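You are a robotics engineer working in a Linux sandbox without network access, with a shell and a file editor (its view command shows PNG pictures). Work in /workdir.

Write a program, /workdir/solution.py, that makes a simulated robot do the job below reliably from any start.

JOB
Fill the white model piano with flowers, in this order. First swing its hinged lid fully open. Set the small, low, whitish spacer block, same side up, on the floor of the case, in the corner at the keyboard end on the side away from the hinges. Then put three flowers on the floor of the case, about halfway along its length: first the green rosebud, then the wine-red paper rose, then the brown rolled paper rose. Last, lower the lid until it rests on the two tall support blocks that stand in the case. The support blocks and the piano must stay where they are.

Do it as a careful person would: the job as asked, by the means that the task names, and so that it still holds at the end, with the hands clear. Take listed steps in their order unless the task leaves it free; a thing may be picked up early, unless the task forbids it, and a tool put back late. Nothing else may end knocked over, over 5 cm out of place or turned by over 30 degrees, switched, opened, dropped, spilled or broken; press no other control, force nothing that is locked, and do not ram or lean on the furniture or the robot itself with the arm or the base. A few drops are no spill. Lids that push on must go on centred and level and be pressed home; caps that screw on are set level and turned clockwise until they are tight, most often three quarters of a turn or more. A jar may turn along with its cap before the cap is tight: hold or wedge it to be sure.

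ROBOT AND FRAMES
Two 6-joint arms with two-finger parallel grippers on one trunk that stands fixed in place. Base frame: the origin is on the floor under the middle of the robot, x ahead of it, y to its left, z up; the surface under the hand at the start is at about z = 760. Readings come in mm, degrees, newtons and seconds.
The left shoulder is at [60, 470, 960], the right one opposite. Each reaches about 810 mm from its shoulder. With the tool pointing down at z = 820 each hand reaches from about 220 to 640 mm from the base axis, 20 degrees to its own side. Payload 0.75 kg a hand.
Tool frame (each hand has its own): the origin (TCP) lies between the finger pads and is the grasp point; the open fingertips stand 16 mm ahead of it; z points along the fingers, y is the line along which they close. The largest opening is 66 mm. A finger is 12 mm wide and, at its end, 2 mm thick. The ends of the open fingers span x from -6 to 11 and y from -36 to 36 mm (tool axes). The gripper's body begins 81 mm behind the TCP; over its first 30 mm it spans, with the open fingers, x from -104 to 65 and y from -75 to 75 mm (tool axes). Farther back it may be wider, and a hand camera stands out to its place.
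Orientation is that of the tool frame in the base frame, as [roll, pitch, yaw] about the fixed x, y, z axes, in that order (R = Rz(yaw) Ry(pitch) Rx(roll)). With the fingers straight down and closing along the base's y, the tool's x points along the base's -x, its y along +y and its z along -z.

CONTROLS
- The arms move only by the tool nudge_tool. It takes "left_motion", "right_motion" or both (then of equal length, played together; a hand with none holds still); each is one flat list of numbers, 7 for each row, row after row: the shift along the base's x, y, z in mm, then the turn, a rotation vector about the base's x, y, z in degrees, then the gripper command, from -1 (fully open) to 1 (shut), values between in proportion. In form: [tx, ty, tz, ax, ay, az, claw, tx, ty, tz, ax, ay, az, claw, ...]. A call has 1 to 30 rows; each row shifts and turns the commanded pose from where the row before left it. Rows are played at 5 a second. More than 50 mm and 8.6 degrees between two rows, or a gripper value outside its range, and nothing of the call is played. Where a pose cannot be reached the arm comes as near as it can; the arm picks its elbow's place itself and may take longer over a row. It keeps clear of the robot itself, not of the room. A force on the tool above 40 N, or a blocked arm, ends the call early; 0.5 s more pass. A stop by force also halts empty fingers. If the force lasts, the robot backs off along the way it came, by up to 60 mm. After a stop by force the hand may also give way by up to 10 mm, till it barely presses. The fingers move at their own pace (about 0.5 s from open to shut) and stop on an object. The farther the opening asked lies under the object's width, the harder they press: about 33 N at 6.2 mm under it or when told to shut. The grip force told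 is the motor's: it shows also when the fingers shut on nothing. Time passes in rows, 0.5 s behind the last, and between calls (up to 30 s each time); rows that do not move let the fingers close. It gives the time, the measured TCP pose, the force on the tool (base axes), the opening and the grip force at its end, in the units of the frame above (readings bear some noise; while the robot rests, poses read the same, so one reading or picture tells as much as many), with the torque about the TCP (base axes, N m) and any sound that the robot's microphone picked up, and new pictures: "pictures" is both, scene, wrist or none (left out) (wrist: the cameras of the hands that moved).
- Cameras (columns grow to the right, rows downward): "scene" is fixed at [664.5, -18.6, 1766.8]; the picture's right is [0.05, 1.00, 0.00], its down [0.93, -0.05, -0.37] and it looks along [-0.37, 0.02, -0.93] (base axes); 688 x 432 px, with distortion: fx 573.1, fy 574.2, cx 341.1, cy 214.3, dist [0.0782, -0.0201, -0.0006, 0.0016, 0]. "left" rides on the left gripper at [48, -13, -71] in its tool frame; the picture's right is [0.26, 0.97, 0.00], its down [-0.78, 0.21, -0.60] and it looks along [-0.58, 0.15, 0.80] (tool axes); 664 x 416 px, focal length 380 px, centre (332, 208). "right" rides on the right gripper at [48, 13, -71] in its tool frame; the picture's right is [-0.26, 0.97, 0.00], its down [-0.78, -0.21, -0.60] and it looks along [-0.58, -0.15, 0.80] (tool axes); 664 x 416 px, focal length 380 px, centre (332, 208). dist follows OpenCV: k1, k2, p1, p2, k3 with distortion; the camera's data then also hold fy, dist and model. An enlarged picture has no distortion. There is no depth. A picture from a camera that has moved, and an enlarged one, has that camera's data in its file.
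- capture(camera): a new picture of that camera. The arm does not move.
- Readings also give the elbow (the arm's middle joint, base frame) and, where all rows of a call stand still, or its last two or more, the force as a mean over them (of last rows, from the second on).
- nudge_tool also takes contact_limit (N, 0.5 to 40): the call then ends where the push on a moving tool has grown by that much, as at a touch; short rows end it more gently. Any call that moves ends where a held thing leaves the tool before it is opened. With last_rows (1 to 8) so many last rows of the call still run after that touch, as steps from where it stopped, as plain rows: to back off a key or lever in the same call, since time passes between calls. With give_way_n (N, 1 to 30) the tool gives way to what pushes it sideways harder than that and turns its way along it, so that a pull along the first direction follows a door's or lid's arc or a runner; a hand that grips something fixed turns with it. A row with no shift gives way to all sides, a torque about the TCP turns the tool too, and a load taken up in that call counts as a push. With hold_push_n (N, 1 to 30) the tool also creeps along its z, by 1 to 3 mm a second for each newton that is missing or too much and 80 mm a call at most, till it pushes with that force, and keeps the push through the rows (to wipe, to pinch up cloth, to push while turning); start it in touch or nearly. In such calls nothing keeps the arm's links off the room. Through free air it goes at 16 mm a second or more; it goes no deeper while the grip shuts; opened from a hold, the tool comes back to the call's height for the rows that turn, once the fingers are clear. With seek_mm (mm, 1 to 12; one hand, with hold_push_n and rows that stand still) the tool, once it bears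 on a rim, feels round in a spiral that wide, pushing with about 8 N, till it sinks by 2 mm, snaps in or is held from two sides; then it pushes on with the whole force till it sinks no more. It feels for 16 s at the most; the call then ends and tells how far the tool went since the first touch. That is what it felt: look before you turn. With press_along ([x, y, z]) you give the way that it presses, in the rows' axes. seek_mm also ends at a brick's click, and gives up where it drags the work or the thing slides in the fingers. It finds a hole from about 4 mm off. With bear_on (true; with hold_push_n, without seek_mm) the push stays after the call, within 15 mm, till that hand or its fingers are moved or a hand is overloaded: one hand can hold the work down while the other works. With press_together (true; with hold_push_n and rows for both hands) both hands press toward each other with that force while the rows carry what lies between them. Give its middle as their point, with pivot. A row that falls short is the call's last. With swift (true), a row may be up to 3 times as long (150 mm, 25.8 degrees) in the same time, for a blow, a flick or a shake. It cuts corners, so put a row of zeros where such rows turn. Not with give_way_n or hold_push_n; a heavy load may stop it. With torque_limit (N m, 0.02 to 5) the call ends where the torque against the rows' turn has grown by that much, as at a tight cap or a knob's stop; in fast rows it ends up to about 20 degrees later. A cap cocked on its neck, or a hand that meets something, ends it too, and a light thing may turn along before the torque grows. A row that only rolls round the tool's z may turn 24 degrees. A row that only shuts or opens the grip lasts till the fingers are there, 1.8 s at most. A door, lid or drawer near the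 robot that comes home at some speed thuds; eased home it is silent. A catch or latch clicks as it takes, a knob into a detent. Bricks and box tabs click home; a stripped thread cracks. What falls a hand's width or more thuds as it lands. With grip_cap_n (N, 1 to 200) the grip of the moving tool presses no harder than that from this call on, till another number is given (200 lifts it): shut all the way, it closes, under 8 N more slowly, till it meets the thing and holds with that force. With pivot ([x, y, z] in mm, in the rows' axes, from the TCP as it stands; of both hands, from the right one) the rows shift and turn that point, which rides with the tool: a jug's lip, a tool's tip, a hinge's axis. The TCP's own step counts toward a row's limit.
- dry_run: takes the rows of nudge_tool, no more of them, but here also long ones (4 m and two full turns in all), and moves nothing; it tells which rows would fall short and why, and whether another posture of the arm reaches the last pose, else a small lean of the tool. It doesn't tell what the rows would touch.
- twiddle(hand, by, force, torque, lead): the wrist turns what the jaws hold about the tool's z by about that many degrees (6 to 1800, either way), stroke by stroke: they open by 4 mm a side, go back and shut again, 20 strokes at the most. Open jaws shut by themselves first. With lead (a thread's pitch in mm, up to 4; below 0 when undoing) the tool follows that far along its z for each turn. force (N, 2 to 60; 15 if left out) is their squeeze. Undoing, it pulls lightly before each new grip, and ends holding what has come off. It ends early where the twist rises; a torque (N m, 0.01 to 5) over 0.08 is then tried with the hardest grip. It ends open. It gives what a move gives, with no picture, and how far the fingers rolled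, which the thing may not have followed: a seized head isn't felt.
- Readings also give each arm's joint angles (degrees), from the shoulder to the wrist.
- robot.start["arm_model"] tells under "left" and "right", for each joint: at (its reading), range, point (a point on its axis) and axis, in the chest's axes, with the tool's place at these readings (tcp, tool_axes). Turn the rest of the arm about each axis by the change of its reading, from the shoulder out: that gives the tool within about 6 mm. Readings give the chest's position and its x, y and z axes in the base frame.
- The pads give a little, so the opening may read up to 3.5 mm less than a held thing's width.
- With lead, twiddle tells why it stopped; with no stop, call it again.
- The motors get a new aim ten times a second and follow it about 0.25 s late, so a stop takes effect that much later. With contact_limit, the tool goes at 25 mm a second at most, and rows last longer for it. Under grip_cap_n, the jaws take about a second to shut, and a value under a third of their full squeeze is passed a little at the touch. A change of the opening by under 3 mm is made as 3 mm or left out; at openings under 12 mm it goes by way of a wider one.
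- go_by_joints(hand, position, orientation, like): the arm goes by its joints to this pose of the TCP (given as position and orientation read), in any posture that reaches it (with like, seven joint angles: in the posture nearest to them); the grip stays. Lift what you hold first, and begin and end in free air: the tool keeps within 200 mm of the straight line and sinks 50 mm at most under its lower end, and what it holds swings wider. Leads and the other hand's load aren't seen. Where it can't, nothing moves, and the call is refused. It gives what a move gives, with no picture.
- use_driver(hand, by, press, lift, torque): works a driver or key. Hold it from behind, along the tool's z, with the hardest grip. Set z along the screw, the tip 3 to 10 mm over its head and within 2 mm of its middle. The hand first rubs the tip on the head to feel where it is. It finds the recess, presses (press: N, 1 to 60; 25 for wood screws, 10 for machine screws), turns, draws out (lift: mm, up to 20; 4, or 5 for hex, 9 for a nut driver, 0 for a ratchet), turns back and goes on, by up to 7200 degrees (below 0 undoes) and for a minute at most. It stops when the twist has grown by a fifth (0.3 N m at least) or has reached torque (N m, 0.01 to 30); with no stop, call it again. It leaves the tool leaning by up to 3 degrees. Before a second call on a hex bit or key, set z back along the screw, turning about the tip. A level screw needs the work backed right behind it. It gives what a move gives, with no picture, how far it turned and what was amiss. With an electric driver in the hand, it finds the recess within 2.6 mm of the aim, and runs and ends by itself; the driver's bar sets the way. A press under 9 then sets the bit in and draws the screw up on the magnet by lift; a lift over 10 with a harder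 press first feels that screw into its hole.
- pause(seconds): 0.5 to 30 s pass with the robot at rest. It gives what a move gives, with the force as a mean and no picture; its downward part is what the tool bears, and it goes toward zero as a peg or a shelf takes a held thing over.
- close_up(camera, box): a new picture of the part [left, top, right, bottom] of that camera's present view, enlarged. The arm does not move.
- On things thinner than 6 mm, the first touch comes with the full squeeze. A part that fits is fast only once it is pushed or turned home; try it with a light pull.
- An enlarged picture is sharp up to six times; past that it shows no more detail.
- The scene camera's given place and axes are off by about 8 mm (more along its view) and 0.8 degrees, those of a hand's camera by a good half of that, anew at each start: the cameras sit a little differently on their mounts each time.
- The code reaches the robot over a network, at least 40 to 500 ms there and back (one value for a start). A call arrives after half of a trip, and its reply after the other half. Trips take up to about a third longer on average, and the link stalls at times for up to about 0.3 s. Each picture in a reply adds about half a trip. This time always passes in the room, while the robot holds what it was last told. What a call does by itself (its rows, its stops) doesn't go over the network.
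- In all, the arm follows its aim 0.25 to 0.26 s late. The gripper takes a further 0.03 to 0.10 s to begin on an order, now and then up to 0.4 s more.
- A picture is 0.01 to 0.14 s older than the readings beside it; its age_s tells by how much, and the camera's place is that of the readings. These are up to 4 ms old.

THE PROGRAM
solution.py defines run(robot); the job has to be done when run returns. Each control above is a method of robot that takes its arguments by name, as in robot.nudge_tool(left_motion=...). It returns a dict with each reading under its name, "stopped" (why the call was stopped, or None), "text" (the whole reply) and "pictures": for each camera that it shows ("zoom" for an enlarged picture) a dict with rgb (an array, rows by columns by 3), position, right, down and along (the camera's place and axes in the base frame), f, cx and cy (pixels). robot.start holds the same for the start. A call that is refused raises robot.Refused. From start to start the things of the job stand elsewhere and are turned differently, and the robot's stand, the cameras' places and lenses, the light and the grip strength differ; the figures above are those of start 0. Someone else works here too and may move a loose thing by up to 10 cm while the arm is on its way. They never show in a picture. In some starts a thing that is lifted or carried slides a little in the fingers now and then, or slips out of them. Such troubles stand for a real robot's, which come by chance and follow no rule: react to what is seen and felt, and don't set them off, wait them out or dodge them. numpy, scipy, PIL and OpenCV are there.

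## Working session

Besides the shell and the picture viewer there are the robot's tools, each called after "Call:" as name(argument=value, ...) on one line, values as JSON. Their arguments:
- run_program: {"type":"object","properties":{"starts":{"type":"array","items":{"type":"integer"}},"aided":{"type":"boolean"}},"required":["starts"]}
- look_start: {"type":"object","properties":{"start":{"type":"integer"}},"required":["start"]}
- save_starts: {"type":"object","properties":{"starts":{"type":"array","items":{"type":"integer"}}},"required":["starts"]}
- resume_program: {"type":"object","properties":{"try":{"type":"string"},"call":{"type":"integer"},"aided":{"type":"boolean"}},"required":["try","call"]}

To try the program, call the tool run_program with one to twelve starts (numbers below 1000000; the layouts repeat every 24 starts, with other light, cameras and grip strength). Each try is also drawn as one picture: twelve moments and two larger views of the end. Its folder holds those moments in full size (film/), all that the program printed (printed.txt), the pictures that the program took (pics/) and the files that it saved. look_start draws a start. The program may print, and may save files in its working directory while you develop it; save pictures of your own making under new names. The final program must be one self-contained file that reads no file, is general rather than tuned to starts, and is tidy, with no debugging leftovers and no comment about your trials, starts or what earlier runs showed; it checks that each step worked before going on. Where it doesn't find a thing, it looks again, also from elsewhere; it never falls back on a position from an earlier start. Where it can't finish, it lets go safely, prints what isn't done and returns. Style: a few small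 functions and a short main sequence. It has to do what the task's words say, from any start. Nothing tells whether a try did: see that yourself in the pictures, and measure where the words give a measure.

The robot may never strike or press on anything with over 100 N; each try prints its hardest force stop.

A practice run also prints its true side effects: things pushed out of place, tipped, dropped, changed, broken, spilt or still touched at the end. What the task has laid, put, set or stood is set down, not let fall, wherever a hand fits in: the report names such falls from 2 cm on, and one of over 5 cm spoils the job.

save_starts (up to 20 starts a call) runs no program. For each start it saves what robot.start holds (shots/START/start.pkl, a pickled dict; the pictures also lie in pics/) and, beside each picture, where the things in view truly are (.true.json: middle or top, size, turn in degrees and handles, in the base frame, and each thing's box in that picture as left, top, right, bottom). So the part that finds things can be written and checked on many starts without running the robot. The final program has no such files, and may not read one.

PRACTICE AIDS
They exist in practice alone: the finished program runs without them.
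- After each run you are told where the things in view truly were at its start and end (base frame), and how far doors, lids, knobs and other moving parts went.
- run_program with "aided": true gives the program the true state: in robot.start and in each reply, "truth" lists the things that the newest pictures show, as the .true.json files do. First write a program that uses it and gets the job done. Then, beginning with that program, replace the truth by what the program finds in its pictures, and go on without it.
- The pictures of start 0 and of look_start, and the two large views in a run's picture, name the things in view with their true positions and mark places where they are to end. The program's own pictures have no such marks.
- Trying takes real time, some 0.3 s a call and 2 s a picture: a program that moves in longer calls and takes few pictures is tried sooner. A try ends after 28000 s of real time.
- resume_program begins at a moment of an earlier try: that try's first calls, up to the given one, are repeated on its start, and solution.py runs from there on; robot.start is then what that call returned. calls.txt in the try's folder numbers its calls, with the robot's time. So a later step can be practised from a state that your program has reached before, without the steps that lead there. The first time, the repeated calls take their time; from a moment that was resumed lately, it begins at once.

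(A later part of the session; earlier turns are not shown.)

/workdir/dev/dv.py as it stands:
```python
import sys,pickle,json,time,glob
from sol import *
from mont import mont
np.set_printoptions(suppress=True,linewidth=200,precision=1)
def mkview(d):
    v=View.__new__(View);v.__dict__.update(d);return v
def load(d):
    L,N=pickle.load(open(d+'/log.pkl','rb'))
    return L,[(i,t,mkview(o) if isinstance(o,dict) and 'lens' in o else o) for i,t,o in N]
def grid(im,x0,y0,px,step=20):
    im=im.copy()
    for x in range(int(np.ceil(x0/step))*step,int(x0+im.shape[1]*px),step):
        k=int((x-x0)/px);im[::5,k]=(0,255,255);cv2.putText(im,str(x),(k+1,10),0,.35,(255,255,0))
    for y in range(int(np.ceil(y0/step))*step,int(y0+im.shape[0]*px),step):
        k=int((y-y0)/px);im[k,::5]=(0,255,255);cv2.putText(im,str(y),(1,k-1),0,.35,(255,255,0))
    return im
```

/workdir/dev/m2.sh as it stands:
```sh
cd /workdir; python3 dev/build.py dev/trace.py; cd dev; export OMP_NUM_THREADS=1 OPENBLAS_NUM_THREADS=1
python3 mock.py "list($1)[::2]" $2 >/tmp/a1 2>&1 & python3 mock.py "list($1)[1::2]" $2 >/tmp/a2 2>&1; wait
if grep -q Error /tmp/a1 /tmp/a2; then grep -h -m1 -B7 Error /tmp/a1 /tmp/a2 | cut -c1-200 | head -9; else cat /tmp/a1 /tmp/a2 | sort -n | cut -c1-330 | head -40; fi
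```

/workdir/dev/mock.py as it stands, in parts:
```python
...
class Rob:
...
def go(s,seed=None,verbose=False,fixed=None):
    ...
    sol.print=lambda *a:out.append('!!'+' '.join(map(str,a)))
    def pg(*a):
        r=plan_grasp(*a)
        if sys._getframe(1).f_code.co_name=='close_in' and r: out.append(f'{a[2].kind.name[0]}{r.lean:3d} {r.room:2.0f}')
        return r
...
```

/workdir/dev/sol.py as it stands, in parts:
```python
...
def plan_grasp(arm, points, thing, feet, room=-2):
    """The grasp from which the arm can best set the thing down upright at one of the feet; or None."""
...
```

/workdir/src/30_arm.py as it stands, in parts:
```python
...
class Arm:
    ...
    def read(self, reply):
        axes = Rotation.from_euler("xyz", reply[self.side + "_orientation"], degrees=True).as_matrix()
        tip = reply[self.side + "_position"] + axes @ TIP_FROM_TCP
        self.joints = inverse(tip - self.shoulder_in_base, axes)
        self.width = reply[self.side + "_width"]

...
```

```bash
cd /workdir && cat src/25_sight.py src/30_arm.py
```

```text
# ---------------------------------------------------------------- seeing things

def in_sight(view, points, lid_angle):
    """Whether the view shows these points, over the table or in the case, past the piano."""
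    rays, shown = view.place - points, view.shows(points)

    def at_level(z):
        return points + rays * (z - points[..., 2:]) / rays[..., 2:]

    if points[..., 2].mean() >= FLOOR:
        shown &= inside(CASE, points) & inside(CASE, at_level(RIM))
        for middle in SUPPORTS:
            shown &= ~inside(rectangle(middle, *SUPPORT[:2]), at_level(FLOOR + SUPPORT[2]))
    else:
        for outline, z in ((CASE, RIM), (CASE, FLOOR), (CASE, 50), (KEYBOARD, FLOOR), (KEYBOARD, 50)):
            if view.place[2] > z + 5:
                shown &= ~inside(outline * 1.03, at_level(z))
    eye, spots = (view.place - HINGE) @ lid_axes(lid_angle), (points - HINGE) @ lid_axes(lid_angle)
    share = spots[..., 2:] / (spots[..., 2:] - eye[2])
    return shown & ~(inside(LID, spots + share * (eye - spots)) & (spots[..., 2] * eye[2] < 0))


def tints(rgb, sigma=1.5):
    """Redness, yellowness and lightness."""
    red, green, blue = cv2.split(np.log(blur(rgb.astype(np.float32), sigma) + 8))
    return np.dstack([red - green, green - blue, green])


def square_grid(half):
    return np.mgrid[-half:half + 1, -half:half + 1].T


def flower_scores(tint, shown, hue):
    """How much each pixel has of the hue, and how like a round patch of it its surroundings are."""
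    radii = np.linalg.norm(square_grid(22), axis=2)
    disc, ring = radii <= 12, (radii > 16) & (radii < 22)
    share = shown * np.clip(tint[..., :2] @ hue / (hue @ hue) * 3 - 0.6, 0, 1)
    mean = cv2.filter2D(tint * shown[..., None], -1, disc / disc.sum())
    off_hue = np.arctan2(mean[..., 1], mean[..., 0]) - np.arctan2(hue[1], hue[0])
    roundness = cv2.filter2D(share, -1, disc / disc.sum() - 1.5 * ring / ring.sum())
    return share, roundness * np.exp(-(off_hue / 0.27) ** 4)


def find_flower(view, kind, foot, reach, visible):
    """What is most like the flower within reach of foot: (likeness, Thing)."""
    middle = foot + UP * kind.size[2] / 2
    for span in (reach, 8):
        offsets = square_grid(span + 22)
        facing = Rotation.align_vectors([view.place - middle], [UP])[0].as_matrix()
        grid = middle + offsets @ facing[:, :2].T
        level = view.locate(view.project(grid), middle[2])
        shown = visible(level)
        if shown.sum() < 600:
            return 0.0, None
        tint = tints(view.colours(grid))
        tint -= np.median(tint[shown & (tint[..., 2] > np.percentile(tint[shown, 2], 70) - 0.7)], axis=0)
        share, score = flower_scores(tint, shown, np.array(kind.hue))
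        score *= np.abs(offsets).max(2) <= span
        body = (np.linalg.norm(offsets - offsets.reshape(-1, 2)[score.argmax()], axis=2) < 20) & (share > 0.5)
        if score.max() < 0.15 or body.sum() < 100:
            return 0.0, None
        moments = cv2.moments(cv2.convexHull(level[body][:, :2].astype(np.float32)))
        middle = np.array([moments["m10"] / moments["m00"], moments["m01"] / moments["m00"], middle[2]])
    yaw = np.degrees(np.arctan2(2 * moments["mu11"], moments["mu20"] - moments["mu02"])) / 2
    return score.max(), Thing(kind, at_height(middle, foot[2]), yaw)


def rectangle_scores(light, a, b):
    """How sharp the edges of a rectangle with these half sides are round each pixel, and how smooth it is within."""
    down, across = np.abs(np.gradient(blur(light, 0.8)))
    ends, sides = cv2.blur(across, (1, 2 * b - 5)), cv2.blur(down, (2 * a - 5, 1))
    edges = np.roll(ends, a, 1) * np.roll(ends, -a, 1) * np.roll(sides, b, 0) * np.roll(sides, -b, 0)
    return np.abs(edges) ** 0.25 / (10 * cv2.blur(across + down, (2 * a - 7, 2 * b - 7)) + 0.1)


def find_block(view, kind, foot, reach, visible):
    """What is most like the block's top within reach of foot: (likeness, Thing)."""
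    (length, width, height), yaw = kind.size, 0
    for cell, span, twists in ((1.0, reach, np.r_[0:180:6]), (0.5, 3, np.r_[-6:7:1.5, 84:97:1.5])):
        shown, options = visible(foot + at_height(square_grid(span), height)), []
        if not shown.any():
            return 0.0, None
        offsets = at_height(cell * square_grid(round((1.42 * span + 18) / cell)), height)
        for angle in yaw + twists:
            grid = foot + offsets @ about_z(np.radians(angle)).T
            score = rectangle_scores(lightness(view.colours(grid)), round(length / 2 / cell), round(width / 2 / cell))
            cells = np.clip(np.round(grid - foot).astype(int) + span + 1, 0, 2 * span + 2)
            score *= np.pad(shown, 1)[cells[..., 1], cells[..., 0]]
            options.append((score.max(), grid.reshape(-1, 3)[score.argmax()], angle))
        likeness, top, yaw = max(options, key=lambda option: option[0])
        foot = at_height(top, foot[2])
    return likeness, Thing(kind, foot, yaw)


def lid_angle_in(view, expected):
    """The angle at which the lid's outline lies best on the edges in the view."""
    slopes = np.dstack(np.gradient(blur(lightness(view.rgb), 1.2))[::-1])
    outline, normals = along_outline(LID, 2)
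    free, quarter = outline[:, 0] > 40, np.array([[0, 1], [-1, 0]])
    outline, onward = outline[free], (outline + normals @ quarter)[free]

    def fit(angle, face):
        points, nexts = (HINGE + at_height(p, face) @ lid_axes(angle).T for p in (outline, onward))
        shown = view.shows(points)
        pixels = view.project(points[shown])
        across = (view.project(nexts[shown]) - pixels) @ quarter
        columns, rows = np.round(pixels).astype(int).T
        return np.sqrt(np.abs((slopes[rows, columns] * across).sum(1)) / np.linalg.norm(across, axis=1)).sum()

    return max(np.arange(LID_SHUT - 1, LID_OPEN + 1.6, 0.25),
               key=lambda angle: (fit(angle, 0) + fit(angle, 3)) * (1.2 if abs(angle - expected) < 2 else 1))


# ---------------------------------------------------------------- arms

def forward(q):
    """The hand's pose, seen from the shoulder, at these joint angles."""
    forearm = about_z(q[0]) @ about_y(q[1] + q[2])
    wrist = UPPER_ARM * about_z(q[0]) @ about_y(q[1] + KINK)[:, 2] + FOREARM * forearm[:, 2]
    axes = forearm @ about_z(q[3]) @ about_y(q[4]) @ about_z(q[5])
    return wrist + axes @ TIP_FROM_WRIST, axes


def inverse(place, axes):
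    """The joint angles for a pose seen from the shoulder; a straight arm if it is too far."""
    wrist = place - axes @ TIP_FROM_WRIST
    bend = np.arccos(np.clip((wrist @ wrist - UPPER_ARM ** 2 - FOREARM ** 2)
                             / (2 * UPPER_ARM * FOREARM), -1, 1))
    waist = np.arctan2(wrist[1], wrist[0])
    upper = (np.arctan2(np.hypot(*wrist[:2]), wrist[2])
             - np.arctan2(FOREARM * np.sin(bend), UPPER_ARM + FOREARM * np.cos(bend)))
    rest = (about_z(waist) @ about_y(upper + bend)).T @ axes
    return np.array([waist, upper - KINK, bend + KINK, np.arctan2(rest[1, 2], rest[0, 2]),
                     np.arccos(np.clip(rest[2, 2], -1, 1)), np.arctan2(rest[2, 1], -rest[2, 0])])


def sag(q):
    """How far the arm's weight pulls its joints past their command."""
    forearm = FOREARM * np.sin(q[1] + q[2])
    reach = UPPER_ARM * np.sin(q[1] + KINK) + forearm
    return np.radians([0, 2.7 * reach, 1.5 * forearm, 0, 0, 0]) / 1000


def swing(start, end):
    """A path on which all joints turn evenly."""
    poses = [forward(q) for q in np.linspace(start, end, 9)]
    rows = max(max(np.linalg.norm(b[0] - a[0]) / 35, np.linalg.norm(turn_vector(b[1] @ a[1].T)) / 0.125)
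               for a, b in zip(poses, poses[1:]))
    return list(np.linspace(start, end, int(8 * rows) + 2)[1:])


def fingertip_pixels(views):
    """The inner corners of the open fingertips: the fingers alone are dark in every view."""
    grey = np.max([cv2.cvtColor(view.rgb, cv2.COLOR_RGB2GRAY) for view in views], axis=0)
    grey = cv2.resize(blur(grey, 0.7), None, fx=4, fy=4, interpolation=cv2.INTER_CUBIC)
    dark = (grey < 0.55 * np.median(grey[:len(grey) // 3])).astype(np.uint8)
    outlines = cv2.findContours(dark, cv2.RETR_EXTERNAL, cv2.CHAIN_APPROX_NONE)[0]
    fingers = sorted((o[:, 0] for o in sorted(outlines, key=cv2.contourArea)[-2:]),
                     key=lambda o: o[:, 0].mean())
    corners = [o[np.argmax(o @ (inward, -1))] for o, inward in zip(fingers, (0.8, -0.8))]
    return (np.array(corners) + 0.5) / 4 - 0.5


class Arm:
    """One arm, with a model of how its true pose differs from its readings."""

    # Spread of: joint offsets, the shoulder's shift and turn, the camera's shift and turn.
    DOUBT = np.r_[[0.05] * 6, [12] * 3, [0.008] * 3, [1.0] * 3, [0.008] * 3]

    def __init__(self, robot, side):
        self.robot, self.side = robot, side
        self.shoulder_in_base = np.add(robot.start["chest position"],
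                                       robot.start["arm_model"][side]["point"][1])
        self.shoulder, self.axes, self.scene = self.shoulder_in_base, np.eye(3), None
        self.errors, self.sightings = np.zeros(len(self.DOUBT)), []
        self.read(robot.start)
        self.first_joints = self.aim = self.joints
        self.opening, self.load, self.calibrated = WIDEST, None, False
        camera, (place, axes) = View(robot.start["pictures"][side]), self.pose()
        self.mount, self.mount_axes = (camera.place - place) @ axes, camera.axes @ axes
        self.rest = inverse(np.array([300, -0.06 * self.shoulder[1], 140]), hand_axes(180))

    def read(self, reply):
        axes = Rotation.from_euler("xyz", reply[self.side + "_orientation"], degrees=True).as_matrix()
        tip = reply[self.side + "_position"] + axes @ TIP_FROM_TCP
        self.joints = inverse(tip - self.shoulder_in_base, axes)
        self.width = reply[self.side + "_width"]

    def enter(self, scene):
        """From now on, work in the piano's frame."""
        self.shoulder = scene.base_place + scene.base_axes @ self.shoulder_in_base
        self.axes, self.scene = scene.base_axes, scene

    def pose(self, joints=None, errors=None):
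        e = self.errors if errors is None else errors
        place, axes = forward((self.joints if joints is None else joints) + e[:6])
        base = self.axes @ turn(e[9:12])
        return self.shoulder + e[6:9] + base @ place, base @ axes

    def solve(self, place, axes, spare=0.0):
        """The joint readings that give this pose, or None if it is out of reach."""
        e = self.errors
        base = self.axes @ turn(e[9:12])
        joints = inverse((place - self.shoulder - e[6:9]) @ base, base.T @ axes) - e[:6]
        return joints if ((JOINT_LOW + spare < joints) & (joints < JOINT_HIGH - spare)).all() else None

    def reaches(self, *poses):
        return all(self.solve(*pose, spare=0.07) is not None for pose in poses)

    def clearance(self, points, joints, opening):
        """The least distance from the hand and forearm to the points or the table."""
        place, axes = self.pose(joints)
        x, y, back = ((points - place) @ axes).T
        y, back = np.abs(y), -back
        gaps = [np.max([opening / 2 - y, (y - opening / 2 - 2 - np.minimum(0.45 * back, 25)) * 0.91, -back,
                        (x - 5 - 0.3 * back) * 0.95, (-x - 5 - 0.38 * back) * 0.93, back - 90], 0).min()]
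        for x0, x1, half, near, far in HAND_BOXES:
            gaps.append(np.max([x0 - x, x - x1, y - half, near - back, back - far], 0).min())
            gaps.append(place[2] + min(x0 * axes[2, 0], x1 * axes[2, 0])
                        - half * abs(axes[2, 1]) - near * axes[2, 2])
        forearm = self.axes @ about_z(joints[0]) @ about_y(joints[1] + joints[2])[:, 2]
        offsets = points - place + axes @ TIP_FROM_WRIST
        offsets -= np.clip(offsets @ forearm, -FOREARM, 0)[:, None] * forearm
        return min(*gaps, np.linalg.norm(offsets, axis=1).min() - 45)

    def camera(self, joints, errors):
        place, axes = self.pose(joints, errors)
        return (place + axes @ (self.mount + errors[12:15]),
                self.mount_axes @ (axes @ turn(errors[15:18])).T)

    def first_view(self):
        return View(self.robot.start["pictures"][self.side],
                    *self.camera(self.first_joints, self.errors))

    def learn(self, view, joints):
        """Find the view's true pose on the table's map and refit the arm's errors."""
        if not self.scene.table.register(view, (0,) if self.sightings else (0, -4, 4, -8, 8)):
            return False
        self.sightings.append((joints, view.place, view.axes))
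        self.refit()
        return True

    def refit(self):
        def misfit(errors):
            parts = [errors / self.DOUBT]
            for age, (q, true_place, true_axes) in enumerate(self.sightings[:-25:-1]):
                place, axes = self.camera(q, errors)
                skew = axes.T @ true_axes
                twist = (skew - skew.T)[(2, 0, 1), (1, 2, 0)] / 2
                parts.append(np.r_[place - true_place, 300 * twist] * (2.5 if age == 0 else 1.2))
            return np.concatenate(parts)

        self.errors = least_squares(misfit, self.errors, x_scale=self.DOUBT, loss="soft_l1",
                                    f_scale=3, max_nfev=15).x

    def look(self):
        """A picture from the hand's camera, with its true pose."""
        reply = self.robot.nudge_tool(**{self.side + "_motion": [0] * 6 + [self.claw()]},
                                      pictures="wrist")
        self.read(reply)
        view = View(reply["pictures"][self.side], *self.camera(self.joints, self.errors))
        self.learn(view, self.joints)
        return view

    def find_mount(self, views):
        """Measure where the camera sits from where it shows the open fingertips."""
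        rays = at_height(fingertip_pixels(views), 1) @ np.linalg.inv(views[0].lens).T @ self.mount_axes
        across = [np.eye(3) - np.outer(ray, ray) / (ray @ ray) for ray in rays]
        corners = [(5, -self.width / 2, 0), (5, self.width / 2, 0)]
        mount, misfit = np.linalg.lstsq(np.vstack(across), np.concatenate(
            [a @ corner for a, corner in zip(across, corners)]), rcond=None)[:2]
        if misfit.sum() > 2 or np.linalg.norm(mount - self.mount) > 25:
            return False
        self.mount = mount
        self.refit()
        return True

    def claw(self):
        return float(1 - 2 * np.clip(self.opening, 0, WIDEST) / WIDEST)

    def send(self, rows, **options):
        for first in range(0, len(rows), 30):
            motion = [float(v) for row in rows[first:first + 30] for v in (*row, self.claw())]
            reply = self.robot.nudge_tool(**{self.side + "_motion": motion}, **options)
            self.read(reply)
            if reply["stopped"]:
                self.aim = self.joints
                raise Trouble(f"the {self.side} arm was stopped: {reply['stopped']}")

    def grip(self, opening, force=200):
        self.opening = opening
        self.send(np.zeros((2 if opening else 5, 6)), grip_cap_n=force)

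    def follow(self, path):
        """Go through these joint readings. The command runs ahead of each moving joint
        by its friction, and comes back at the end so that the arm does not creep on."""
        path = np.array([self.joints, *path])
        ways = list(accumulate(np.diff(path, axis=0) / 0.002, lambda a, b: np.clip(a + b, -1, 1), initial=0))
        aims = list(path[1:] + JOINT_SLACK * ways[1:])
        poses = [forward(q - sag(q)) for q in [self.aim, *aims, *aims[-1:] * 3, path[-1]]]
        rows = []
        for (p0, axes0), (p1, axes1) in zip(poses, poses[1:]):
            row = np.r_[p1 - p0 - (axes1 - axes0) @ TIP_FROM_TCP,
                        np.degrees(turn_vector(axes1 @ axes0.T))]
            parts = int(max(np.linalg.norm(row[:3]) / 49, np.linalg.norm(row[3:]) / 8.5)) + 1
            rows += [row / parts] * parts
        self.send(rows)
        slid = (np.abs(ways[-1]) == 1) & ((self.joints - path[0]) * ways[-1] > 0.001)
        self.aim = np.where(slid, self.joints, path[-1])

    def slide(self, *poses, step=10.0):
        """Go in straight lines through these poses."""
        path = []
        for (p0, axes0), (p1, axes1) in zip((self.pose(), *poses), poses):
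            spin = turn_vector(axes1 @ axes0.T)
            for t in np.linspace(0, 1, int(np.linalg.norm(p1 - p0) / step) + 2)[1:]:
                path.append(self.solve(p0 + t * (p1 - p0), turn(t * spin) @ axes0))
        if any(joints is None for joints in path):
            raise Trouble(f"the {self.side} arm cannot reach its goal")
        self.follow(path)

    def settle(self, pose, within):
        """Correct the hand's pose: roughly with the whole arm, which moves in jerks, then with the wrist alone."""
        for _ in range(5):
            place, axes = self.pose()
            x, y, depth = (pose[0] - place) @ axes
            if abs(depth) > within + 1.5 or np.hypot(x, y) > 7:
                self.slide(pose)
            elif np.hypot(x, y) > within:
                swivelled = axes @ turn(np.array([-y, x, 0]) / TIP_FROM_WRIST[2])
                self.slide((place + (swivelled - axes) @ TIP_FROM_WRIST, swivelled))
        if np.linalg.norm(self.pose()[0] - pose[0]) > 9:
            raise Trouble(f"the {self.side} hand does not get to its goal")
```

```bash
cd /workdir && cat src/40_plan.py src/60_job.py
```

```text
# ---------------------------------------------------------------- planning

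# A way to hold a thing at a foot: the hand's yaw, lean and opening, its pose and the room round it.
Hold = namedtuple("Hold", "foot yaw lean opening pose room")


def best(options):
    """Of (merit, option) pairs, the option with the most merit; None if there is none."""
    return max(options, key=lambda pair: pair[0], default=(0, None))[1]


def raised(pose, height):
    return pose[0] + height * UP, pose[1]


def drawn_back(pose, distance):
    return pose[0] - distance * pose[1][:, 2], pose[1]


def holding(kind, foot, yaw, lean):
    """The hand's pose when it holds a thing that stands at this foot."""
    axes, middle = hand_axes(yaw, lean), kind.size[2] / 2
    tips = 3.5 + 0.22 * middle + 3 * abs(np.sin(np.radians(lean)))
    return foot + middle * UP + axes[:, 2] * (middle - tips) / -axes[2, 2], axes


def room_beside(points, foot):
    around = points[(points[:, 2] > foot[2]) & (points[:, 2] < foot[2] + RIM)]
    return np.linalg.norm((around - foot)[:, :2], axis=1).min()


def goal_feet(kind):
    steps = sorted(4 * square_grid(1).reshape(-1, 2), key=np.linalg.norm)
    return at_height(np.add(kind.goal, steps), FLOOR)


def best_grasp(arm, points, thing, lean, straddle):
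    """The best way to take a thing with this lean, the fingers wider than it by straddle; or None."""
    (length, width, _), options = thing.kind.size, []
    for twist in range(0, 360, 90 if thing.kind is SPACER else 15):
        pose = holding(thing.kind, thing.foot, thing.yaw + twist, lean)
        if arm.reaches(pose, drawn_back(pose, HOVER), raised(pose, 20)):
            joints = arm.solve(*pose)
            opening = width + (length - width) * np.sin(np.radians(twist)) ** 2 + straddle
            sides = thing.foot + np.outer((-35, 35), pose[1][:, 1])
            bare = thing.foot[2] > 0 or arm.scene.top.holds(sides).all()
            room = min(arm.clearance(points, joints, opening), 2 * AMPLE if bare else AMPLE / 2)
            if thing.kind is RED:
                room /= 1 + ((opening - straddle - width) / 2.5) ** 2
            options.append((room - 0.5 * opening * (room > 3) + 40 * (room > 3) - 0.5 * abs(joints[5]),
                            Hold(thing.foot, thing.yaw + twist, lean, opening, pose, room)))
    return best(options)


def best_release(arm, points, kind, feet, lean, opening):
    """The roomiest way to set a thing down at one of these feet, the first if it can; or None."""
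    merit, choice = -np.inf, None
    for foot in feet:
        beside = min(room_beside(points, foot) - kind.size[0] / 2 + 2, AMPLE)
        detour = 0.15 * np.linalg.norm(foot - feet[0])
        square = kind is SPACER and foot[2] == FLOOR
        for yaw in (0, 5, -5) if square else sorted(range(-180, 180, 15), key=abs):
            pose = holding(kind, foot, yaw, lean)
            if beside - detour > merit and arm.reaches(pose, raised(pose, HOVER)):
                room = min(beside, arm.clearance(points, arm.solve(*pose), opening))
                if room - detour > merit:
                    merit, choice = room - detour, Hold(foot, yaw, lean, opening, pose, room)
    return choice


def plan_grasp(arm, points, thing, feet, room=-2):
    """The grasp from which the arm can best set the thing down upright at one of the feet; or None."""
    for straddle, least in ((20, 3), (10, -1)):
        options = []
        for lean in range(-35, 50, 5):
            grasp = best_grasp(arm, points, thing, lean, straddle)
            if grasp and grasp.room > least:
                release = best_release(arm, points, thing.kind, feet[:5], lean, grasp.opening - straddle + 7)
                if release and release.room > room:
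                    merit = np.log(grasp.room + 2) + 1.5 * np.log(release.room + 3) - (lean / 45) ** 2
                    options.append((merit, grasp))
        if options:
            return best(options)
    return None


def plan_route(arm, points, goal):
    """A path to the goal's joint angles on which the hand and its load stay clear."""
    def room(joints):
        load = np.linalg.norm(points - arm.pose(joints)[0], axis=1).min() - 20 if arm.load else np.inf
        return min(arm.clearance(points, joints, max(arm.opening, arm.width)), load)

    def clear(joints, margin):
        place = arm.pose(joints)[0]
        needed = min(margin, *(gap - 3 + 0.1 * np.linalg.norm(place - end) for end, gap in ends))
        return room(joints) > needed and place[2] > min(30, *(end[2] - 5 for end, _ in ends))

    def detours(joints):
        place, axes = arm.pose(joints)
        homeward = at_height(arm.shoulder - place, 0) / np.linalg.norm(arm.shoulder - place)
        stops = [arm.solve(at_height(place, z) + back * homeward, axes)
                 for z in (65, 115, 165, 215, 290) if z > place[2] - 25 for back in (0, z / 2)]
        return [joints] + [stop for stop in stops if stop is not None]

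    def length(stops):
        return (np.abs(np.diff(stops, axis=0)) * (6, 6, 4, 2, 2, 1)).sum()

    ends = [(arm.pose(joints)[0], room(joints)) for joints in (arm.joints, goal)]
    routes = sorted(((arm.joints, a, b, goal) for a in detours(arm.joints) for b in detours(goal)), key=length)
    for margin, extra in ((22, ()), (12, ()), (6, ()), (6, (arm.rest,)), (2, ())):
        for route in routes:
            stops = (*route[:2], *extra, *route[2:])
            path = [q for a, b in zip(stops, stops[1:]) if a is not b for q in swing(a, b)]
            if all(clear(q, margin) for q in path):
                return path
    raise Trouble(f"the {arm.side} arm has no clear way")


def round_lid(top_tilt, angle, gap=0.0, out=0.0):
    """The pose in which the open fingers have the lid's edge between them: one fingertip
    lies by gap under the lid, and out draws the hand off along the lid."""
    tilt = np.interp(angle, (LID_SHUT, LID_OPEN), (LID_TILT, top_tilt))
    slant = np.radians(90 - tilt - angle)
    radius = LID_WIDTH - 13 + LID_JAWS * min(0, np.sin(slant))
    under = gap + 13 * max(0, np.tan(slant - 0.11))
    middle = (radius + out - LID_JAWS / 2 * np.sin(slant), -64, LID_JAWS / 2 * np.cos(slant) - under)
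    return HINGE + lid_axes(angle) @ middle, hand_axes(-90, 0, -tilt)


def lid_poses(arm):
    """round_lid with the least tilt at which the arm reaches the open lid."""
    for tilt in range(LID_TILT, 64, 2):
        poses = partial(round_lid, tilt)
        if arm.reaches(poses(LID_OPEN), poses(LID_OPEN, 6, 25), drawn_back(poses(LID_OPEN, 6, 25), 25)):
            return poses
    raise Trouble("the lid is out of reach")


def way_round(start, end):
    """Stops that keep a load over the table, not over the piano, for as long as can be."""
    if start[2] > FLOOR:
        return []
    if end[2] > FLOOR:
        return [np.array([110, 0 if end[0] < 20 else end[1], end[2] + HOVER])]
    return [np.array([x, -150, end[2] + 20]) for x in (-135, -50, 35, 115) if start[0] - 30 < x < end[0] - 30]


# ---------------------------------------------------------------- the job

# What a hand holds: its kind, the hand's lean, and how far off the planned grasp it closed.
Load = namedtuple("Load", "kind lean offset")


class Job:
    """The robot with what it knows of the piano, the lid and the things."""

    def __init__(self, robot):
        self.robot, self.scene = robot, None
        self.main, self.helper = self.arms = Arm(robot, "right"), Arm(robot, "left")
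        self.lid, self.things, self.views = LID_SHUT, {}, []

    # ------------------------------------------------------------ moving

    def obstacles(self, but=()):
        stand = np.mgrid[196:197, -400:400:12, 835:896:20].reshape(3, -1).T
        return np.vstack([piano_points(self.lid), self.scene.base_place + stand @ self.scene.base_axes.T,
                          *[thing_points(thing) for thing in self.things.values() if thing.kind not in but]])

    def travel(self, arm, pose):
        goal = arm.solve(*pose)
        if goal is None:
            raise Trouble(f"the {arm.side} arm cannot reach its goal")
        self.views = []
        arm.follow(plan_route(arm, self.obstacles([arm.load.kind] if arm.load else ()), goal))

    def park(self, but=None):
        for arm in self.arms:
            if arm is not but and np.abs(arm.joints - arm.rest).max() > 0.1:
                self.travel(arm, arm.pose(arm.rest))

    def viewpoint(self, arm, spot, distance, twist=0):
        """A free pose from which the hand's camera shows the spot, or None."""
        yaw, points = np.degrees(np.arctan2(*(arm.shoulder - spot)[1::-1])) + twist, self.obstacles()
        for lean in (0, 15, 30, 45):
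            pose = drawn_back((spot, hand_axes(yaw, lean)), distance)
            if arm.reaches(pose) and arm.clearance(points, arm.solve(*pose), WIDEST) > 25:
                return pose
        return None

    def use(self, arm):
        """Make way for this arm. The first time, look at the table from several poses,
        to learn the arm's errors and its camera's place."""
        self.park(but=arm)
        if arm.calibrated:
            return
        views, spot = [arm.first_view()], np.array((165, 30, 0) if arm is self.main else (-200, -100, 0))
        arm.learn(views[0], arm.first_joints)
        for distance, twist in ((200, 0), (160, -45), (130, 40), (230, 70), (220, -70), (110, 0)):
            pose = self.viewpoint(arm, spot, distance, twist)
            if pose:
                self.travel(arm, pose)
                views.append(arm.look())
            if len(arm.sightings) >= 3 and arm.find_mount(views):
                arm.calibrated = True
                return
        raise Trouble(f"the {arm.side} hand does not find its own pose")

    # ------------------------------------------------------------ looking

    def survey(self):
        for arm in self.arms:
            arm.follow(swing(arm.joints, arm.rest))
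        self.scene = Scene(self.robot)
        for arm in self.arms:
            arm.enter(self.scene)
        self.scene.level([arm.first_view() for arm in self.arms])
        self.helper, self.main = sorted(self.arms, key=lambda arm: arm.shoulder[0])
        self.views = list(self.scene.tiles)
        for kind in KINDS:
            self.look_for(kind, self.spots())

    def spots(self):
        """Feet so close together that a look round each covers the table and the open case."""
        table = at_height(np.mgrid[-390:271:60, -210:211:60].reshape(2, -1).T, 0)
        case = at_height(np.mgrid[-45:76:60, -60:121:60].reshape(2, -1).T, FLOOR)
        return [*table[self.scene.top.holds(table * 0.85)], *(case if self.lid > 60 else ())]

    def match(self, view, kind, foot):
        """What is most like the thing near this foot: (likeness, Thing)."""
        def visible(points):
            over_ground = foot[2] > 0 or self.scene.top.holds(view.locate(view.project(points), 0))
            return in_sight(view, points, self.lid) & over_ground

        return (find_block if kind is SPACER else find_flower)(view, kind, foot, 32, visible)

    def scene_view(self, foot):
        """A close-up, taken since the arms last moved, with as much round the foot as the camera sees."""
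        around = foot + at_height(45 * square_grid(1), 0)
        around = around[self.scene.whole.shows(around)]
        for view in self.views:
            if view.shows(around).all():
                return view
        self.views.append(self.scene.look_at(foot))
        return self.views[-1]

    def look_for(self, kind, feet, least=0.4):
        """Look for a thing round these feet with the scene camera, and note where it is."""
        likeness, thing = max((self.match(self.scene_view(foot), kind, foot) for foot in feet),
                              key=lambda pair: pair[0])
        if likeness > least:
            self.things[kind] = thing
        return likeness > least

    def look_by_hand(self, kind):
        """Look for a thing with the hands' cameras, first where the scene camera cannot see."""
        last = self.things[kind].foot if kind in self.things else np.zeros(3)

        def effort(spot):
            hidden = 1 - in_sight(self.scene.whole, spot + at_height(20 * square_grid(1), 0), self.lid).mean()
            return np.linalg.norm(spot - last) - 200 * (0.2 < hidden)

        looked = []
        for spot in sorted(self.spots(), key=effort):
            arm = self.main if spot[0] > -60 or spot[2] else self.helper
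            if all(np.linalg.norm(spot - other) > 70 for other in looked) and len(looked) < 12:
                pose = self.viewpoint(arm, spot, 130) or self.viewpoint(arm, spot, 200)
                if pose:
                    self.use(arm)
                    arm.opening = WIDEST
                    self.travel(arm, pose)
                    looked.append(spot)
                    view = arm.look()
                    likeness, thing = max((self.match(view, kind, foot) for foot in self.spots()
                                           if np.linalg.norm(foot - spot) < 140), key=lambda pair: pair[0])
                    if likeness > 0.5:
                        self.things[kind] = thing
                        return True
        return False

    def find(self, kind):
        """Look where the things are now; for this one everywhere, if it is not where it was."""
        self.park()
        there = [thing.kind for thing in list(self.things.values()) if self.look_for(thing.kind, [thing.foot])]
        if not (kind in there or self.look_for(kind, self.spots()) or self.look_by_hand(kind)):
            raise Trouble(f"the {kind.name} was not found")
        return self.things[kind]

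    # ------------------------------------------------------------ carrying

    def close_in(self, arm, kind, feet):
        """Bring the open hand before the thing and look at it from there. Returns the grasp."""
        for _ in range(3):
            thing = self.things[kind]
            grasp = plan_grasp(arm, self.obstacles([kind]), thing, feet)
            if not grasp:
                raise Trouble(f"the {arm.side} hand has no room to take the {kind.name}")
            arm.opening = grasp.opening
            self.travel(arm, drawn_back(grasp.pose, HOVER))
            view = arm.look()
            likeness, seen = self.match(view, kind, thing.foot)
            if likeness < 0.35:
                break
            shift = seen.foot - thing.foot
            twist = (seen.yaw - thing.yaw + 45) % 90 - 45 if kind is SPACER else 0
            if np.linalg.norm(shift) < 8 and abs(twist) < 8:
                ray = (thing.foot - view.place) / np.linalg.norm(thing.foot - view.place)
                foot = thing.foot + at_height(shift - ray * (shift @ ray), 0)
                return grasp._replace(pose=holding(kind, foot, grasp.yaw + twist, grasp.lean))
            self.things[kind] = seen
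        raise Trouble(f"the {kind.name} is not where it was")

    def take(self, arm, kind, feet):
        grasp = self.close_in(arm, kind, feet)
        arm.settle(drawn_back(grasp.pose, 28), 2.5)
        arm.slide(drawn_back(grasp.pose, 1), step=6)
        arm.settle(grasp.pose, 1.3)
        arm.grip(0, kind.squeeze)
        offset = (arm.pose()[0] - grasp.pose[0]) @ grasp.pose[1] * (1, 0, 1)
        arm.load = Load(kind, grasp.lean, offset)
        check_load(arm)
        arm.slide(raised(grasp.pose, HOVER if grasp.foot[2] else 20), step=7)
        check_load(arm)

    def set_down(self, arm, feet):
        kind, lean, offset = arm.load
        points = self.obstacles([kind])
        release = best_release(arm, points, kind, feet, lean, arm.width + kind.parting)
        if not release or release.room < -4:
            raise Trouble(f"there is no room to set the {kind.name} down")
        axes = release.pose[1]
        pose = release.pose[0] + axes @ offset, axes
        for place in way_round(arm.pose()[0], pose[0]):
            if arm.reaches((place, axes)) and arm.clearance(points, arm.solve(place, axes), arm.width) > AMPLE:
                self.travel(arm, (place, axes))
                arm.look()
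                check_load(arm)
        self.travel(arm, raised(pose, HOVER if release.foot[2] else 25))
        arm.settle(raised(pose, 30 if release.foot[2] else 15), 2)
        arm.slide(raised(pose, 6), step=6)
        arm.settle(raised(pose, 6), 1.5)
        arm.slide(pose, step=3)
        check_load(arm)
        arm.grip(arm.width + kind.parting)
        arm.load, self.things[kind] = None, Thing(kind, release.foot, release.yaw)
        arm.slide(raised(pose, HOVER), step=7)

    def bare_feet(self, near, but):
        """Free places on the table, the nearest first."""
        feet, points = at_height(np.mgrid[-300:260:10, -200:150:5].reshape(2, -1).T, 0), self.obstacles([but])
        feet = feet[(self.scene.top.bare_round(feet) > 24) & ~inside(CASE, feet)]
        for foot in sorted(feet, key=lambda foot: np.linalg.norm(foot - near)):
            apart = [np.linalg.norm(thing.foot - foot) for thing in self.things.values() if thing.kind is not but]
            if room_beside(points, foot) > 29 and min(apart, default=99) > 55:
                yield foot

    def at_hand(self, thing):
        """Whether the scene camera will show the thing, and the main hand have room for it."""
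        points = np.vstack([self.obstacles(KINDS[:KINDS.index(thing.kind) + 1]), piano_points(LID_OPEN)])
        grasps = [best_grasp(self.main, points, thing, lean, 20) for lean in (25, -25)]
        return (any(grasp and grasp.room > 1.5 * AMPLE for grasp in grasps)
                and in_sight(self.scene.whole, thing.foot + at_height(12 * square_grid(1), 8), LID_SHUT).all())

    def bring_near(self, kind):
        """Have the helping hand set a thing down on the table where the main hand reaches it."""
        arm, thing = self.helper, self.things[kind]
        self.use(arm)
        points = self.obstacles([kind])
        feet = (foot for foot in self.bare_feet(thing.foot, kind)
                if foot[0] > 0 and np.linalg.norm(foot - arm.shoulder) < 730 and self.at_hand(thing._replace(foot=foot)))
        for foot in islice(feet, 0, 60, 3):
            if plan_grasp(arm, points, thing, [foot], room=5):
                self.take(arm, kind, [foot])
                self.set_down(arm, [foot])
                return
        raise Trouble(f"no hand reaches the {kind.name}")

    def gather(self):
        """While the lid is still down and out of the way, fetch what lies behind the piano."""
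        for kind in KINDS:
            if self.find(kind).foot[0] < -10:
                self.bring_near(kind)

    def put(self, kind):
        thing, feet = self.find(kind), goal_feet(kind)
        if not plan_grasp(self.main, self.obstacles([kind]), thing, feet):
            if in_place(thing):
                return
            self.bring_near(kind)
            self.find(kind)
        self.use(self.main)
        self.take(self.main, kind, feet)
        self.set_down(self.main, feet)
        if not in_place(self.find(kind)):
            raise Trouble(f"the {kind.name} is not in its place")

    # ------------------------------------------------------------ the lid

    def swing_lid(self, goal):
        arm = self.main
        self.use(arm)
        poses, expected = lid_poses(arm), self.lid
        arm.grip(LID_JAWS)
        self.travel(arm, drawn_back(poses(expected, 6, 25), 25))
        arm.slide(poses(expected, 6, 25))
        self.see_lid(arm.look(), expected, 5)
        arm.settle(poses(expected, 6, 25), 2.5)
        arm.slide(poses(expected, 6), step=7)
        self.guide_lid(expected, goal)

    def guide_lid(self, start, goal):
        """With the lid between the fingers, ease it to the goal, leave it there and check it."""
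        arm, poses = self.main, lid_poses(self.main)
        end = min(goal, LID_OPEN - 1)
        pause = start + 0.75 * (end - start)
        arm.slide(*[poses(angle) for angle in np.linspace(start, pause, 28)])
        arm.look()
        arm.slide(*[poses(end + (pause - end) * rest ** 2) for rest in np.linspace(1, 0, 22)[1:]])
        arm.slide(poses(goal, 6), step=1)
        arm.slide(poses(goal, 6, 25), step=5)
        view = arm.look()
        arm.slide(drawn_back(poses(goal, 6, 25), 25))
        self.see_lid(view, goal, 2.5)

    def see_lid(self, view, expected, within):
        angle = lid_angle_in(view, expected)
        self.lid = expected if abs(angle - expected) <= within else float(np.clip(angle, LID_SHUT, LID_OPEN))
        if self.lid != expected:
            raise Trouble(f"the lid stands at {angle:.0f} degrees, not at {expected:.0f}")

    # ------------------------------------------------------------ troubles

    def free_hands(self):
        """After a trouble: lower the lid or set down what is held, and lift the open hands away."""
        for arm in self.arms if self.scene else ():
            place, axes = arm.pose()
            if arm.load and holds(arm):
                self.set_down(arm, list(islice(self.bare_feet(at_height(place, 0), arm.load.kind), 0, 200, 20)))
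            elif arm.opening == LID_JAWS and np.linalg.norm((place - HINGE)[::2]) < LID_WIDTH - 10:
                poses = lid_poses(arm)
                self.guide_lid(best((-np.linalg.norm(poses(angle)[0] - place), angle)
                                    for angle in np.arange(LID_SHUT, LID_OPEN)), LID_SHUT)
            elif place[2] < 150:
                if arm.load:
                    level = FLOOR if inside(CASE, place) else 0
                    self.things[arm.load.kind] = Thing(arm.load.kind, at_height(place, level), 0)
                    arm.grip(arm.width + 12)
                arm.load = None
                arm.slide(drawn_back((place, axes), 30))

    def attempt(self, step, tries=6):
        """Do a step, and again after each trouble. Returns whether it worked."""
        for action in [step] + [self.free_hands, step] * (tries - 1):
            try:
                action()
                if action is step:
                    return True
            except (Trouble, self.robot.Refused) as trouble:
                print("Trouble:", trouble)
        return False


def holds(arm):
    length, width, height = arm.load.kind.size
    return 0.5 * width < arm.width < length + 4


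def check_load(arm):
    if not holds(arm):
        raise Trouble(f"the {arm.load.kind.name} is not in the {arm.side} hand")


def run(robot):
    job = Job(robot)
    steps = [("find the piano", job.survey),
             ("bring the things within reach", job.gather),
             ("open the lid", partial(job.swing_lid, LID_OPEN)),
             *[(f"set the {kind.name} in the case", partial(job.put, kind)) for kind in KINDS],
             ("lower the lid", partial(job.swing_lid, LID_SHUT))]
    while steps and job.attempt(steps[0][1]):
        steps.pop(0)
    if steps:
        job.attempt(job.free_hands, 2)
        print("Not done:", "; ".join(name for name, _ in steps))
    if job.scene:
        job.attempt(job.park, 2)
```

```bash
cd /workdir && cat dev/trace.py dev/logger.py dev/show.sh dev/build.py dev/ed.py
```

```text
# ---- dev trace
print=lambda *a:(_b.print(*a),say('PRINT',*a))
_N={SPACER:'low spacer block',BUD:'green rosebud',RED:'wine-red paper rose',ROLLED:'rolled paper rose'}
def _true(kind):
    for l in _LOG[::-1]:
        for t in l[2].get('truth') or []:
            if t['name']==_N[kind]:
                p=[t for t in _LOG[0][2]['truth'] if t['name']=='model piano'][0]
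                return f"TRUE {(np.array(t['centre'])-[*p['centre'][:2],760])@about_z(np.radians(p['yaw']))} tilt {t['tilt']}"
    return ''
def _show(o):
    if isinstance(o,Kind): return o.name[:6]
    if isinstance(o,Thing): return f'{o.foot} {o.yaw:.0f} {_true(o.kind)}'
    if isinstance(o,Hold): return f'{o.foot} yaw {o.yaw:.0f} lean {o.lean} open {o.opening:.0f} room {o.room:.1f}'
    if isinstance(o,Arm): return o.side
    if isinstance(o,(float,np.floating)): return f'{o:.2f}'
    if isinstance(o,(bool,np.bool_,int)) or o is None: return str(o)
    if type(o) is tuple: return ' '.join(map(_show,o))
    return ''
def _trace(f,when=lambda:True):
    def g(*a,**k):
        t=_time.process_time();r=f(*a,**k)
        if when(): say(f.__name__,_show(a),'->',_show(r),f'({_time.process_time()-t:.0f}s)')
        return r
    return g
import sys as _sys
_from=lambda *n:(lambda:_sys._getframe(2).f_code.co_name in n)
for _n in('find','look_by_hand','free_hands','survey','bring_near'): setattr(Job,_n,_trace(getattr(Job,_n)))
Job.match=_trace(Job.match,_from('close_in'));Arm.find_mount=_trace(Arm.find_mount)
plan_grasp=_trace(plan_grasp,_from('close_in'));best_release=_trace(best_release,_from('set_down'));lid_angle_in=_trace(lid_angle_in)

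# ---- dev logger
import pickle as _pickle, traceback as _tb, builtins as _b, time as _time
np.set_printoptions(suppress=True,linewidth=200,precision=1)
_OUT=open('out.txt','w');_LOG=[];_NOTES=[]
def say(*a): _b.print(f'[{len(_LOG)-1}]',*a,file=_OUT,flush=True)
def keep(tag,obj): _NOTES.append((len(_LOG)-1,tag,dict(obj.__dict__) if isinstance(obj,View) else obj))
class _Rec:
    def __init__(s,r): s._r=r;s.start=r.start;s.Refused=r.Refused;_LOG.append(('start',{},r.start))
    def __getattr__(s,n):
        def f(**k):
            r=getattr(s._r,n)(**k);_LOG.append((n,k,r))
            x=[l for l in r['text'].split('\n') if not l.startswith(('stops so far','stopped in','left_','right_','chest','time','left joints','right joints')) and 'times; it has' not in l and l.strip()]
            if x and n!='capture': say('TEXT',x)
            return r
        return f
_learn=Arm.learn
def _l(s,view,j):
    p=s.pose(j)[0];c=view.place.copy();ok=_learn(s,view,j)
    say('  look',s.side,ok,'cam surprise',view.place-c,'tip',s.pose(j)[0],'moved',s.pose(j)[0]-p,'res',s.camera(j,s.errors)[0]-view.place);keep('wrist',view);return ok
Arm.learn=_l
_look_at=Scene.look_at
def _la(s,*a,**k):
    v=_look_at(s,*a,**k);keep('zoom',v);return v
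Scene.look_at=_la
_follow=Arm.follow
def _f(s,path,*a,**k):
    try: _follow(s,path,*a,**k)
    finally: say('  move',s.side,len(path),'to',s.pose(path[-1])[0],'err',s.pose()[0]-s.pose(path[-1])[0],'q',np.degrees(s.joints).round(),'F',_LOG[-1][2].get(s.side+'_ft_force'),'w',s.width)
Arm.follow=_f
def _wrap(fn):
    def run(robot):
        t=_time.time()
        try: fn(_Rec(robot))
        except Exception: say(_tb.format_exc());raise
        finally: say('real',round(_time.time()-t),'cpu',round(_time.process_time()));_pickle.dump((_LOG,_NOTES),open('log.pkl','wb'))
    return run
# show.sh RUNDIRGLOB [from] [to] [all]
cd /workdir; for d in runs/$1; do echo "== $d"; awk -v a=${2:-0} -v b=${3:-9999} '{n=substr($1,2)+0} n>=a&&n<=b' $d/out.txt | { [ -n "$4" ] && cat || grep -v '  move\|  look'; } | grep -v "TEXT \['stop" | sed 's/(right hand)//; s/; the commanded pose is now the measured one//; s/TRUE/T/; s/ (.s)$//; s/  */ /g' | awk '/plan_grasp/{sub(/plan_grasp.*->/,"plan ->")}1' | cut -c1-170; done | grep -v "out of reach" | head -${N:-70}
import sys,glob
s=''.join(open(f).read() for f in sorted(glob.glob('/workdir/src/*.py')))
if len(sys.argv)>1: s+=open('/workdir/dev/logger.py').read()+''.join(open(f).read() for f in sys.argv[1:])+'\nrun=_wrap(run)\n'
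else: s=s.rstrip()+'\n'
open('/workdir/solution.py','w').write(s);compile(s,'solution.py','exec')
open('/workdir/dev/sol.py','w').write(''.join(open(f).read() for f in sorted(glob.glob('/workdir/src/*.py'))))
def ed(name,*pairs):
    import glob
    p,=glob.glob(f'/workdir/src/{name}*');s=open(p).read()
    for a,b in zip(pairs[::2],pairs[1::2]):
        if isinstance(a,tuple):
            i=s.index(a[0]);j=s.index(a[1],i) if a[1] else len(s);s=s[:i]+b+s[j:]
        else:
            assert s.count(a)==1,(s.count(a),a);s=s.replace(a,b)
    open(p,'w').write(s)
```

```bash
cd /workdir && python3 - <<'E'
p='dev/mock.py';s=open(p).read()
s=s.replace("""    def pg(*a):
        r=plan_grasp(*a)""","""    def pg(*a,**k):
        r=plan_grasp(*a,**k)""")
open(p,'w').write(s)
E
time bash dev/m2.sh 'range(24)'
```

```text
0 None r-15 18 > 9[  20 -150] | s -5  9 > 3 | g-35 16 > 9 | w-20 17 > 5 | r-25 16 > 7 | 264 s cpu 5
1 None r 40  6 > 9[  10 -150] | s  0 18 > 3 | g-20 15 > 5 | w 30 17 > 7 | r-25 17 > 7 | 257 s cpu 4
2 None r-15 18 > 9[  60 -150] | s 10 18 > 3 | g 35 15 > 6 | w 30 17 > 1 | r 30 18 > 3 | 253 s cpu 4
3 None r-20 18 > 9[  20 -150] | s  5 14 > 4 | g-25 11 > 6 | w 30 17 > 7 | r 25 17 > 8 | 247 s cpu 5
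4 None r 10 18 > 9[ 140 -125] | s -5 11 > 4 | g-25 18 > 6 | w-20 15 > 5 | r 30 16 > 8 | 237 s cpu 6
5 None r-15 18 > 9[  50 -150] | s 10  9 > 3 | g-35 17 > 8 | w 35 11 > 3 | r 25 14 > 7 | 262 s cpu 4
6 None r-20 18 > 9[  30 -150] | s -5 16 > 4 | g-35 18 > 9 | w 30 18 > 7 | r 25 18 > 8 | 242 s cpu 5
7 None r-15 17 > 9[  10 -150] | s -5 18 > 4 | g-25 11 > 6 | w 30 18 > 7 | r 35 14 > 8 | 250 s cpu 5
8 None r-15 18 > 9[  60 -150] | s -5 18 > 4 | g 30  9 > 5 | w-25 15 > 5 | r 15 18 > 5 | 249 s cpu 5
9 None r-15 18 > 9[  50 -150] | s 10 12 > 3 | g 30 16 > 5 | w 30 17 > 7 | r 20 18 > 9 | 239 s cpu 5
10 None r-15 18 > 9[  20 -150] | s 10 17 > 3 | g-25 11 > 6 | w 30 17 > 7 | r 25 17 > 8 | 246 s cpu 5
11 None r-15 18 > 9[  30 -150] | s 10  9 > 3 | g-30  7 > 8 | w 30 13 > 7 | r 25 18 > 8 | 251 s cpu 6
12 None r 45 10 > 9[  10 -150] | s 20 18 > 1 | g-35  8 > 9 | w 30 18 > 7 | r 35 15 > 8 | 245 s cpu 5
13 None r-15 18 > 9[  10 -150] | s  0 16 > 3 | g 30 17 > 5 | w 30 17 > 7 | r 35 14 > 8 | 254 s cpu 5
14 None r 20 18 > 9[ 140 -105] | s -5 15 > 3 | g-35 14 > 9 | w 30 18 > 7 | r 20 18 > 9 | 254 s cpu 7
15 None r-15 17 > 9[  10 -150] | s 20  6 >-0 | g-25  4 > 6 | w 30  9 > 7 | r 35 14 > 8 | 253 s cpu 5
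16 None r-15 18 > 9[  20 -150] | s  5  4 > 3 | g-20 13 > 5 | w-20 12 > 5 | r 25 17 > 4 | 254 s cpu 4
17 None r-20 17 > 9[  20 -150] | s -5 14 > 3 | g 35 18 > 6 | w 30  7 > 7 | r 25 17 > 8 | 252 s cpu 5
18 None r-15 18 > 9[  20 -150] | s 10  7 > 3 | g-20 16 > 5 | w-15 15 > 5 | r 25 17 > 3 | 265 s cpu 5
19 None r 30 18 > 9[ 100 -130] | s 10 18 > 3 | g 35  9 > 6 | w 30 17 > 7 | r 20 18 > 9 | 237 s cpu 5
20 None r-15 18 > 9[  10 -150] | s  0 18 > 3 | g-35 17 > 9 | w 30 14 > 7 | r 35 14 > 8 | 240 s cpu 4
21 None r 40 18 > 7[160 -40] | s -5  9 > 4 | g-20 17 > 5 | w 30  4 > 7 | r-15 18 > 7 | 243 s cpu 8
22 None r-15 18 > 9[  10 -200] | s -5 17 > 3 | g-25 18 > 6 | w 30 16 > 7 | r-15 18 > 7 | 258 s cpu 4
23 None r-25 18 > 9[  20 -150] | s 10 18 > 3 | g-25 10 > 6 | w 40  4 > 2 | r 25 17 > 8 | 257 s cpu 4
real	1m1.344s
user	2m0.415s
sys	0m0.218s
```

```bash
cd /workdir && time bash dev/m2.sh 'range(24,120)'; python3 dev/build.py dev/trace.py; cp -r src dev/src_023
```

```text
0 48 MOVED space [73. 18.] r-15 18 > 9[  20 -150] | !!Trouble: no hand reaches the spacer block !!Not done: set the spacer block in the case; set the green rosebud in the case; set the wine-red paper rose in the case; set the rolled paper rose in the case; lower the lid 84 s cpu 10
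1 73 MOVED rolle [-142.  -28.] !!Trouble: no hand reaches the rolled paper rose !!Not done: bring the things within reach; open the lid; set the spacer block in the case; set the green rosebud in the case; set the wine-red paper rose in the case; set the rolled paper rose in the case; lower the lid 20 s cpu 17
2 74 MOVED space [64.  2.] r-15 18 > 9[  60 -150] | !!Trouble: no hand reaches the spacer block !!Not done: set the spacer block in the case; set the green rosebud in the case; set the wine-red paper rose in the case; set the rolled paper rose in the case; lower the lid 93 s cpu 8
real	4m21.311s
user	8m24.676s
sys	0m0.310s
```

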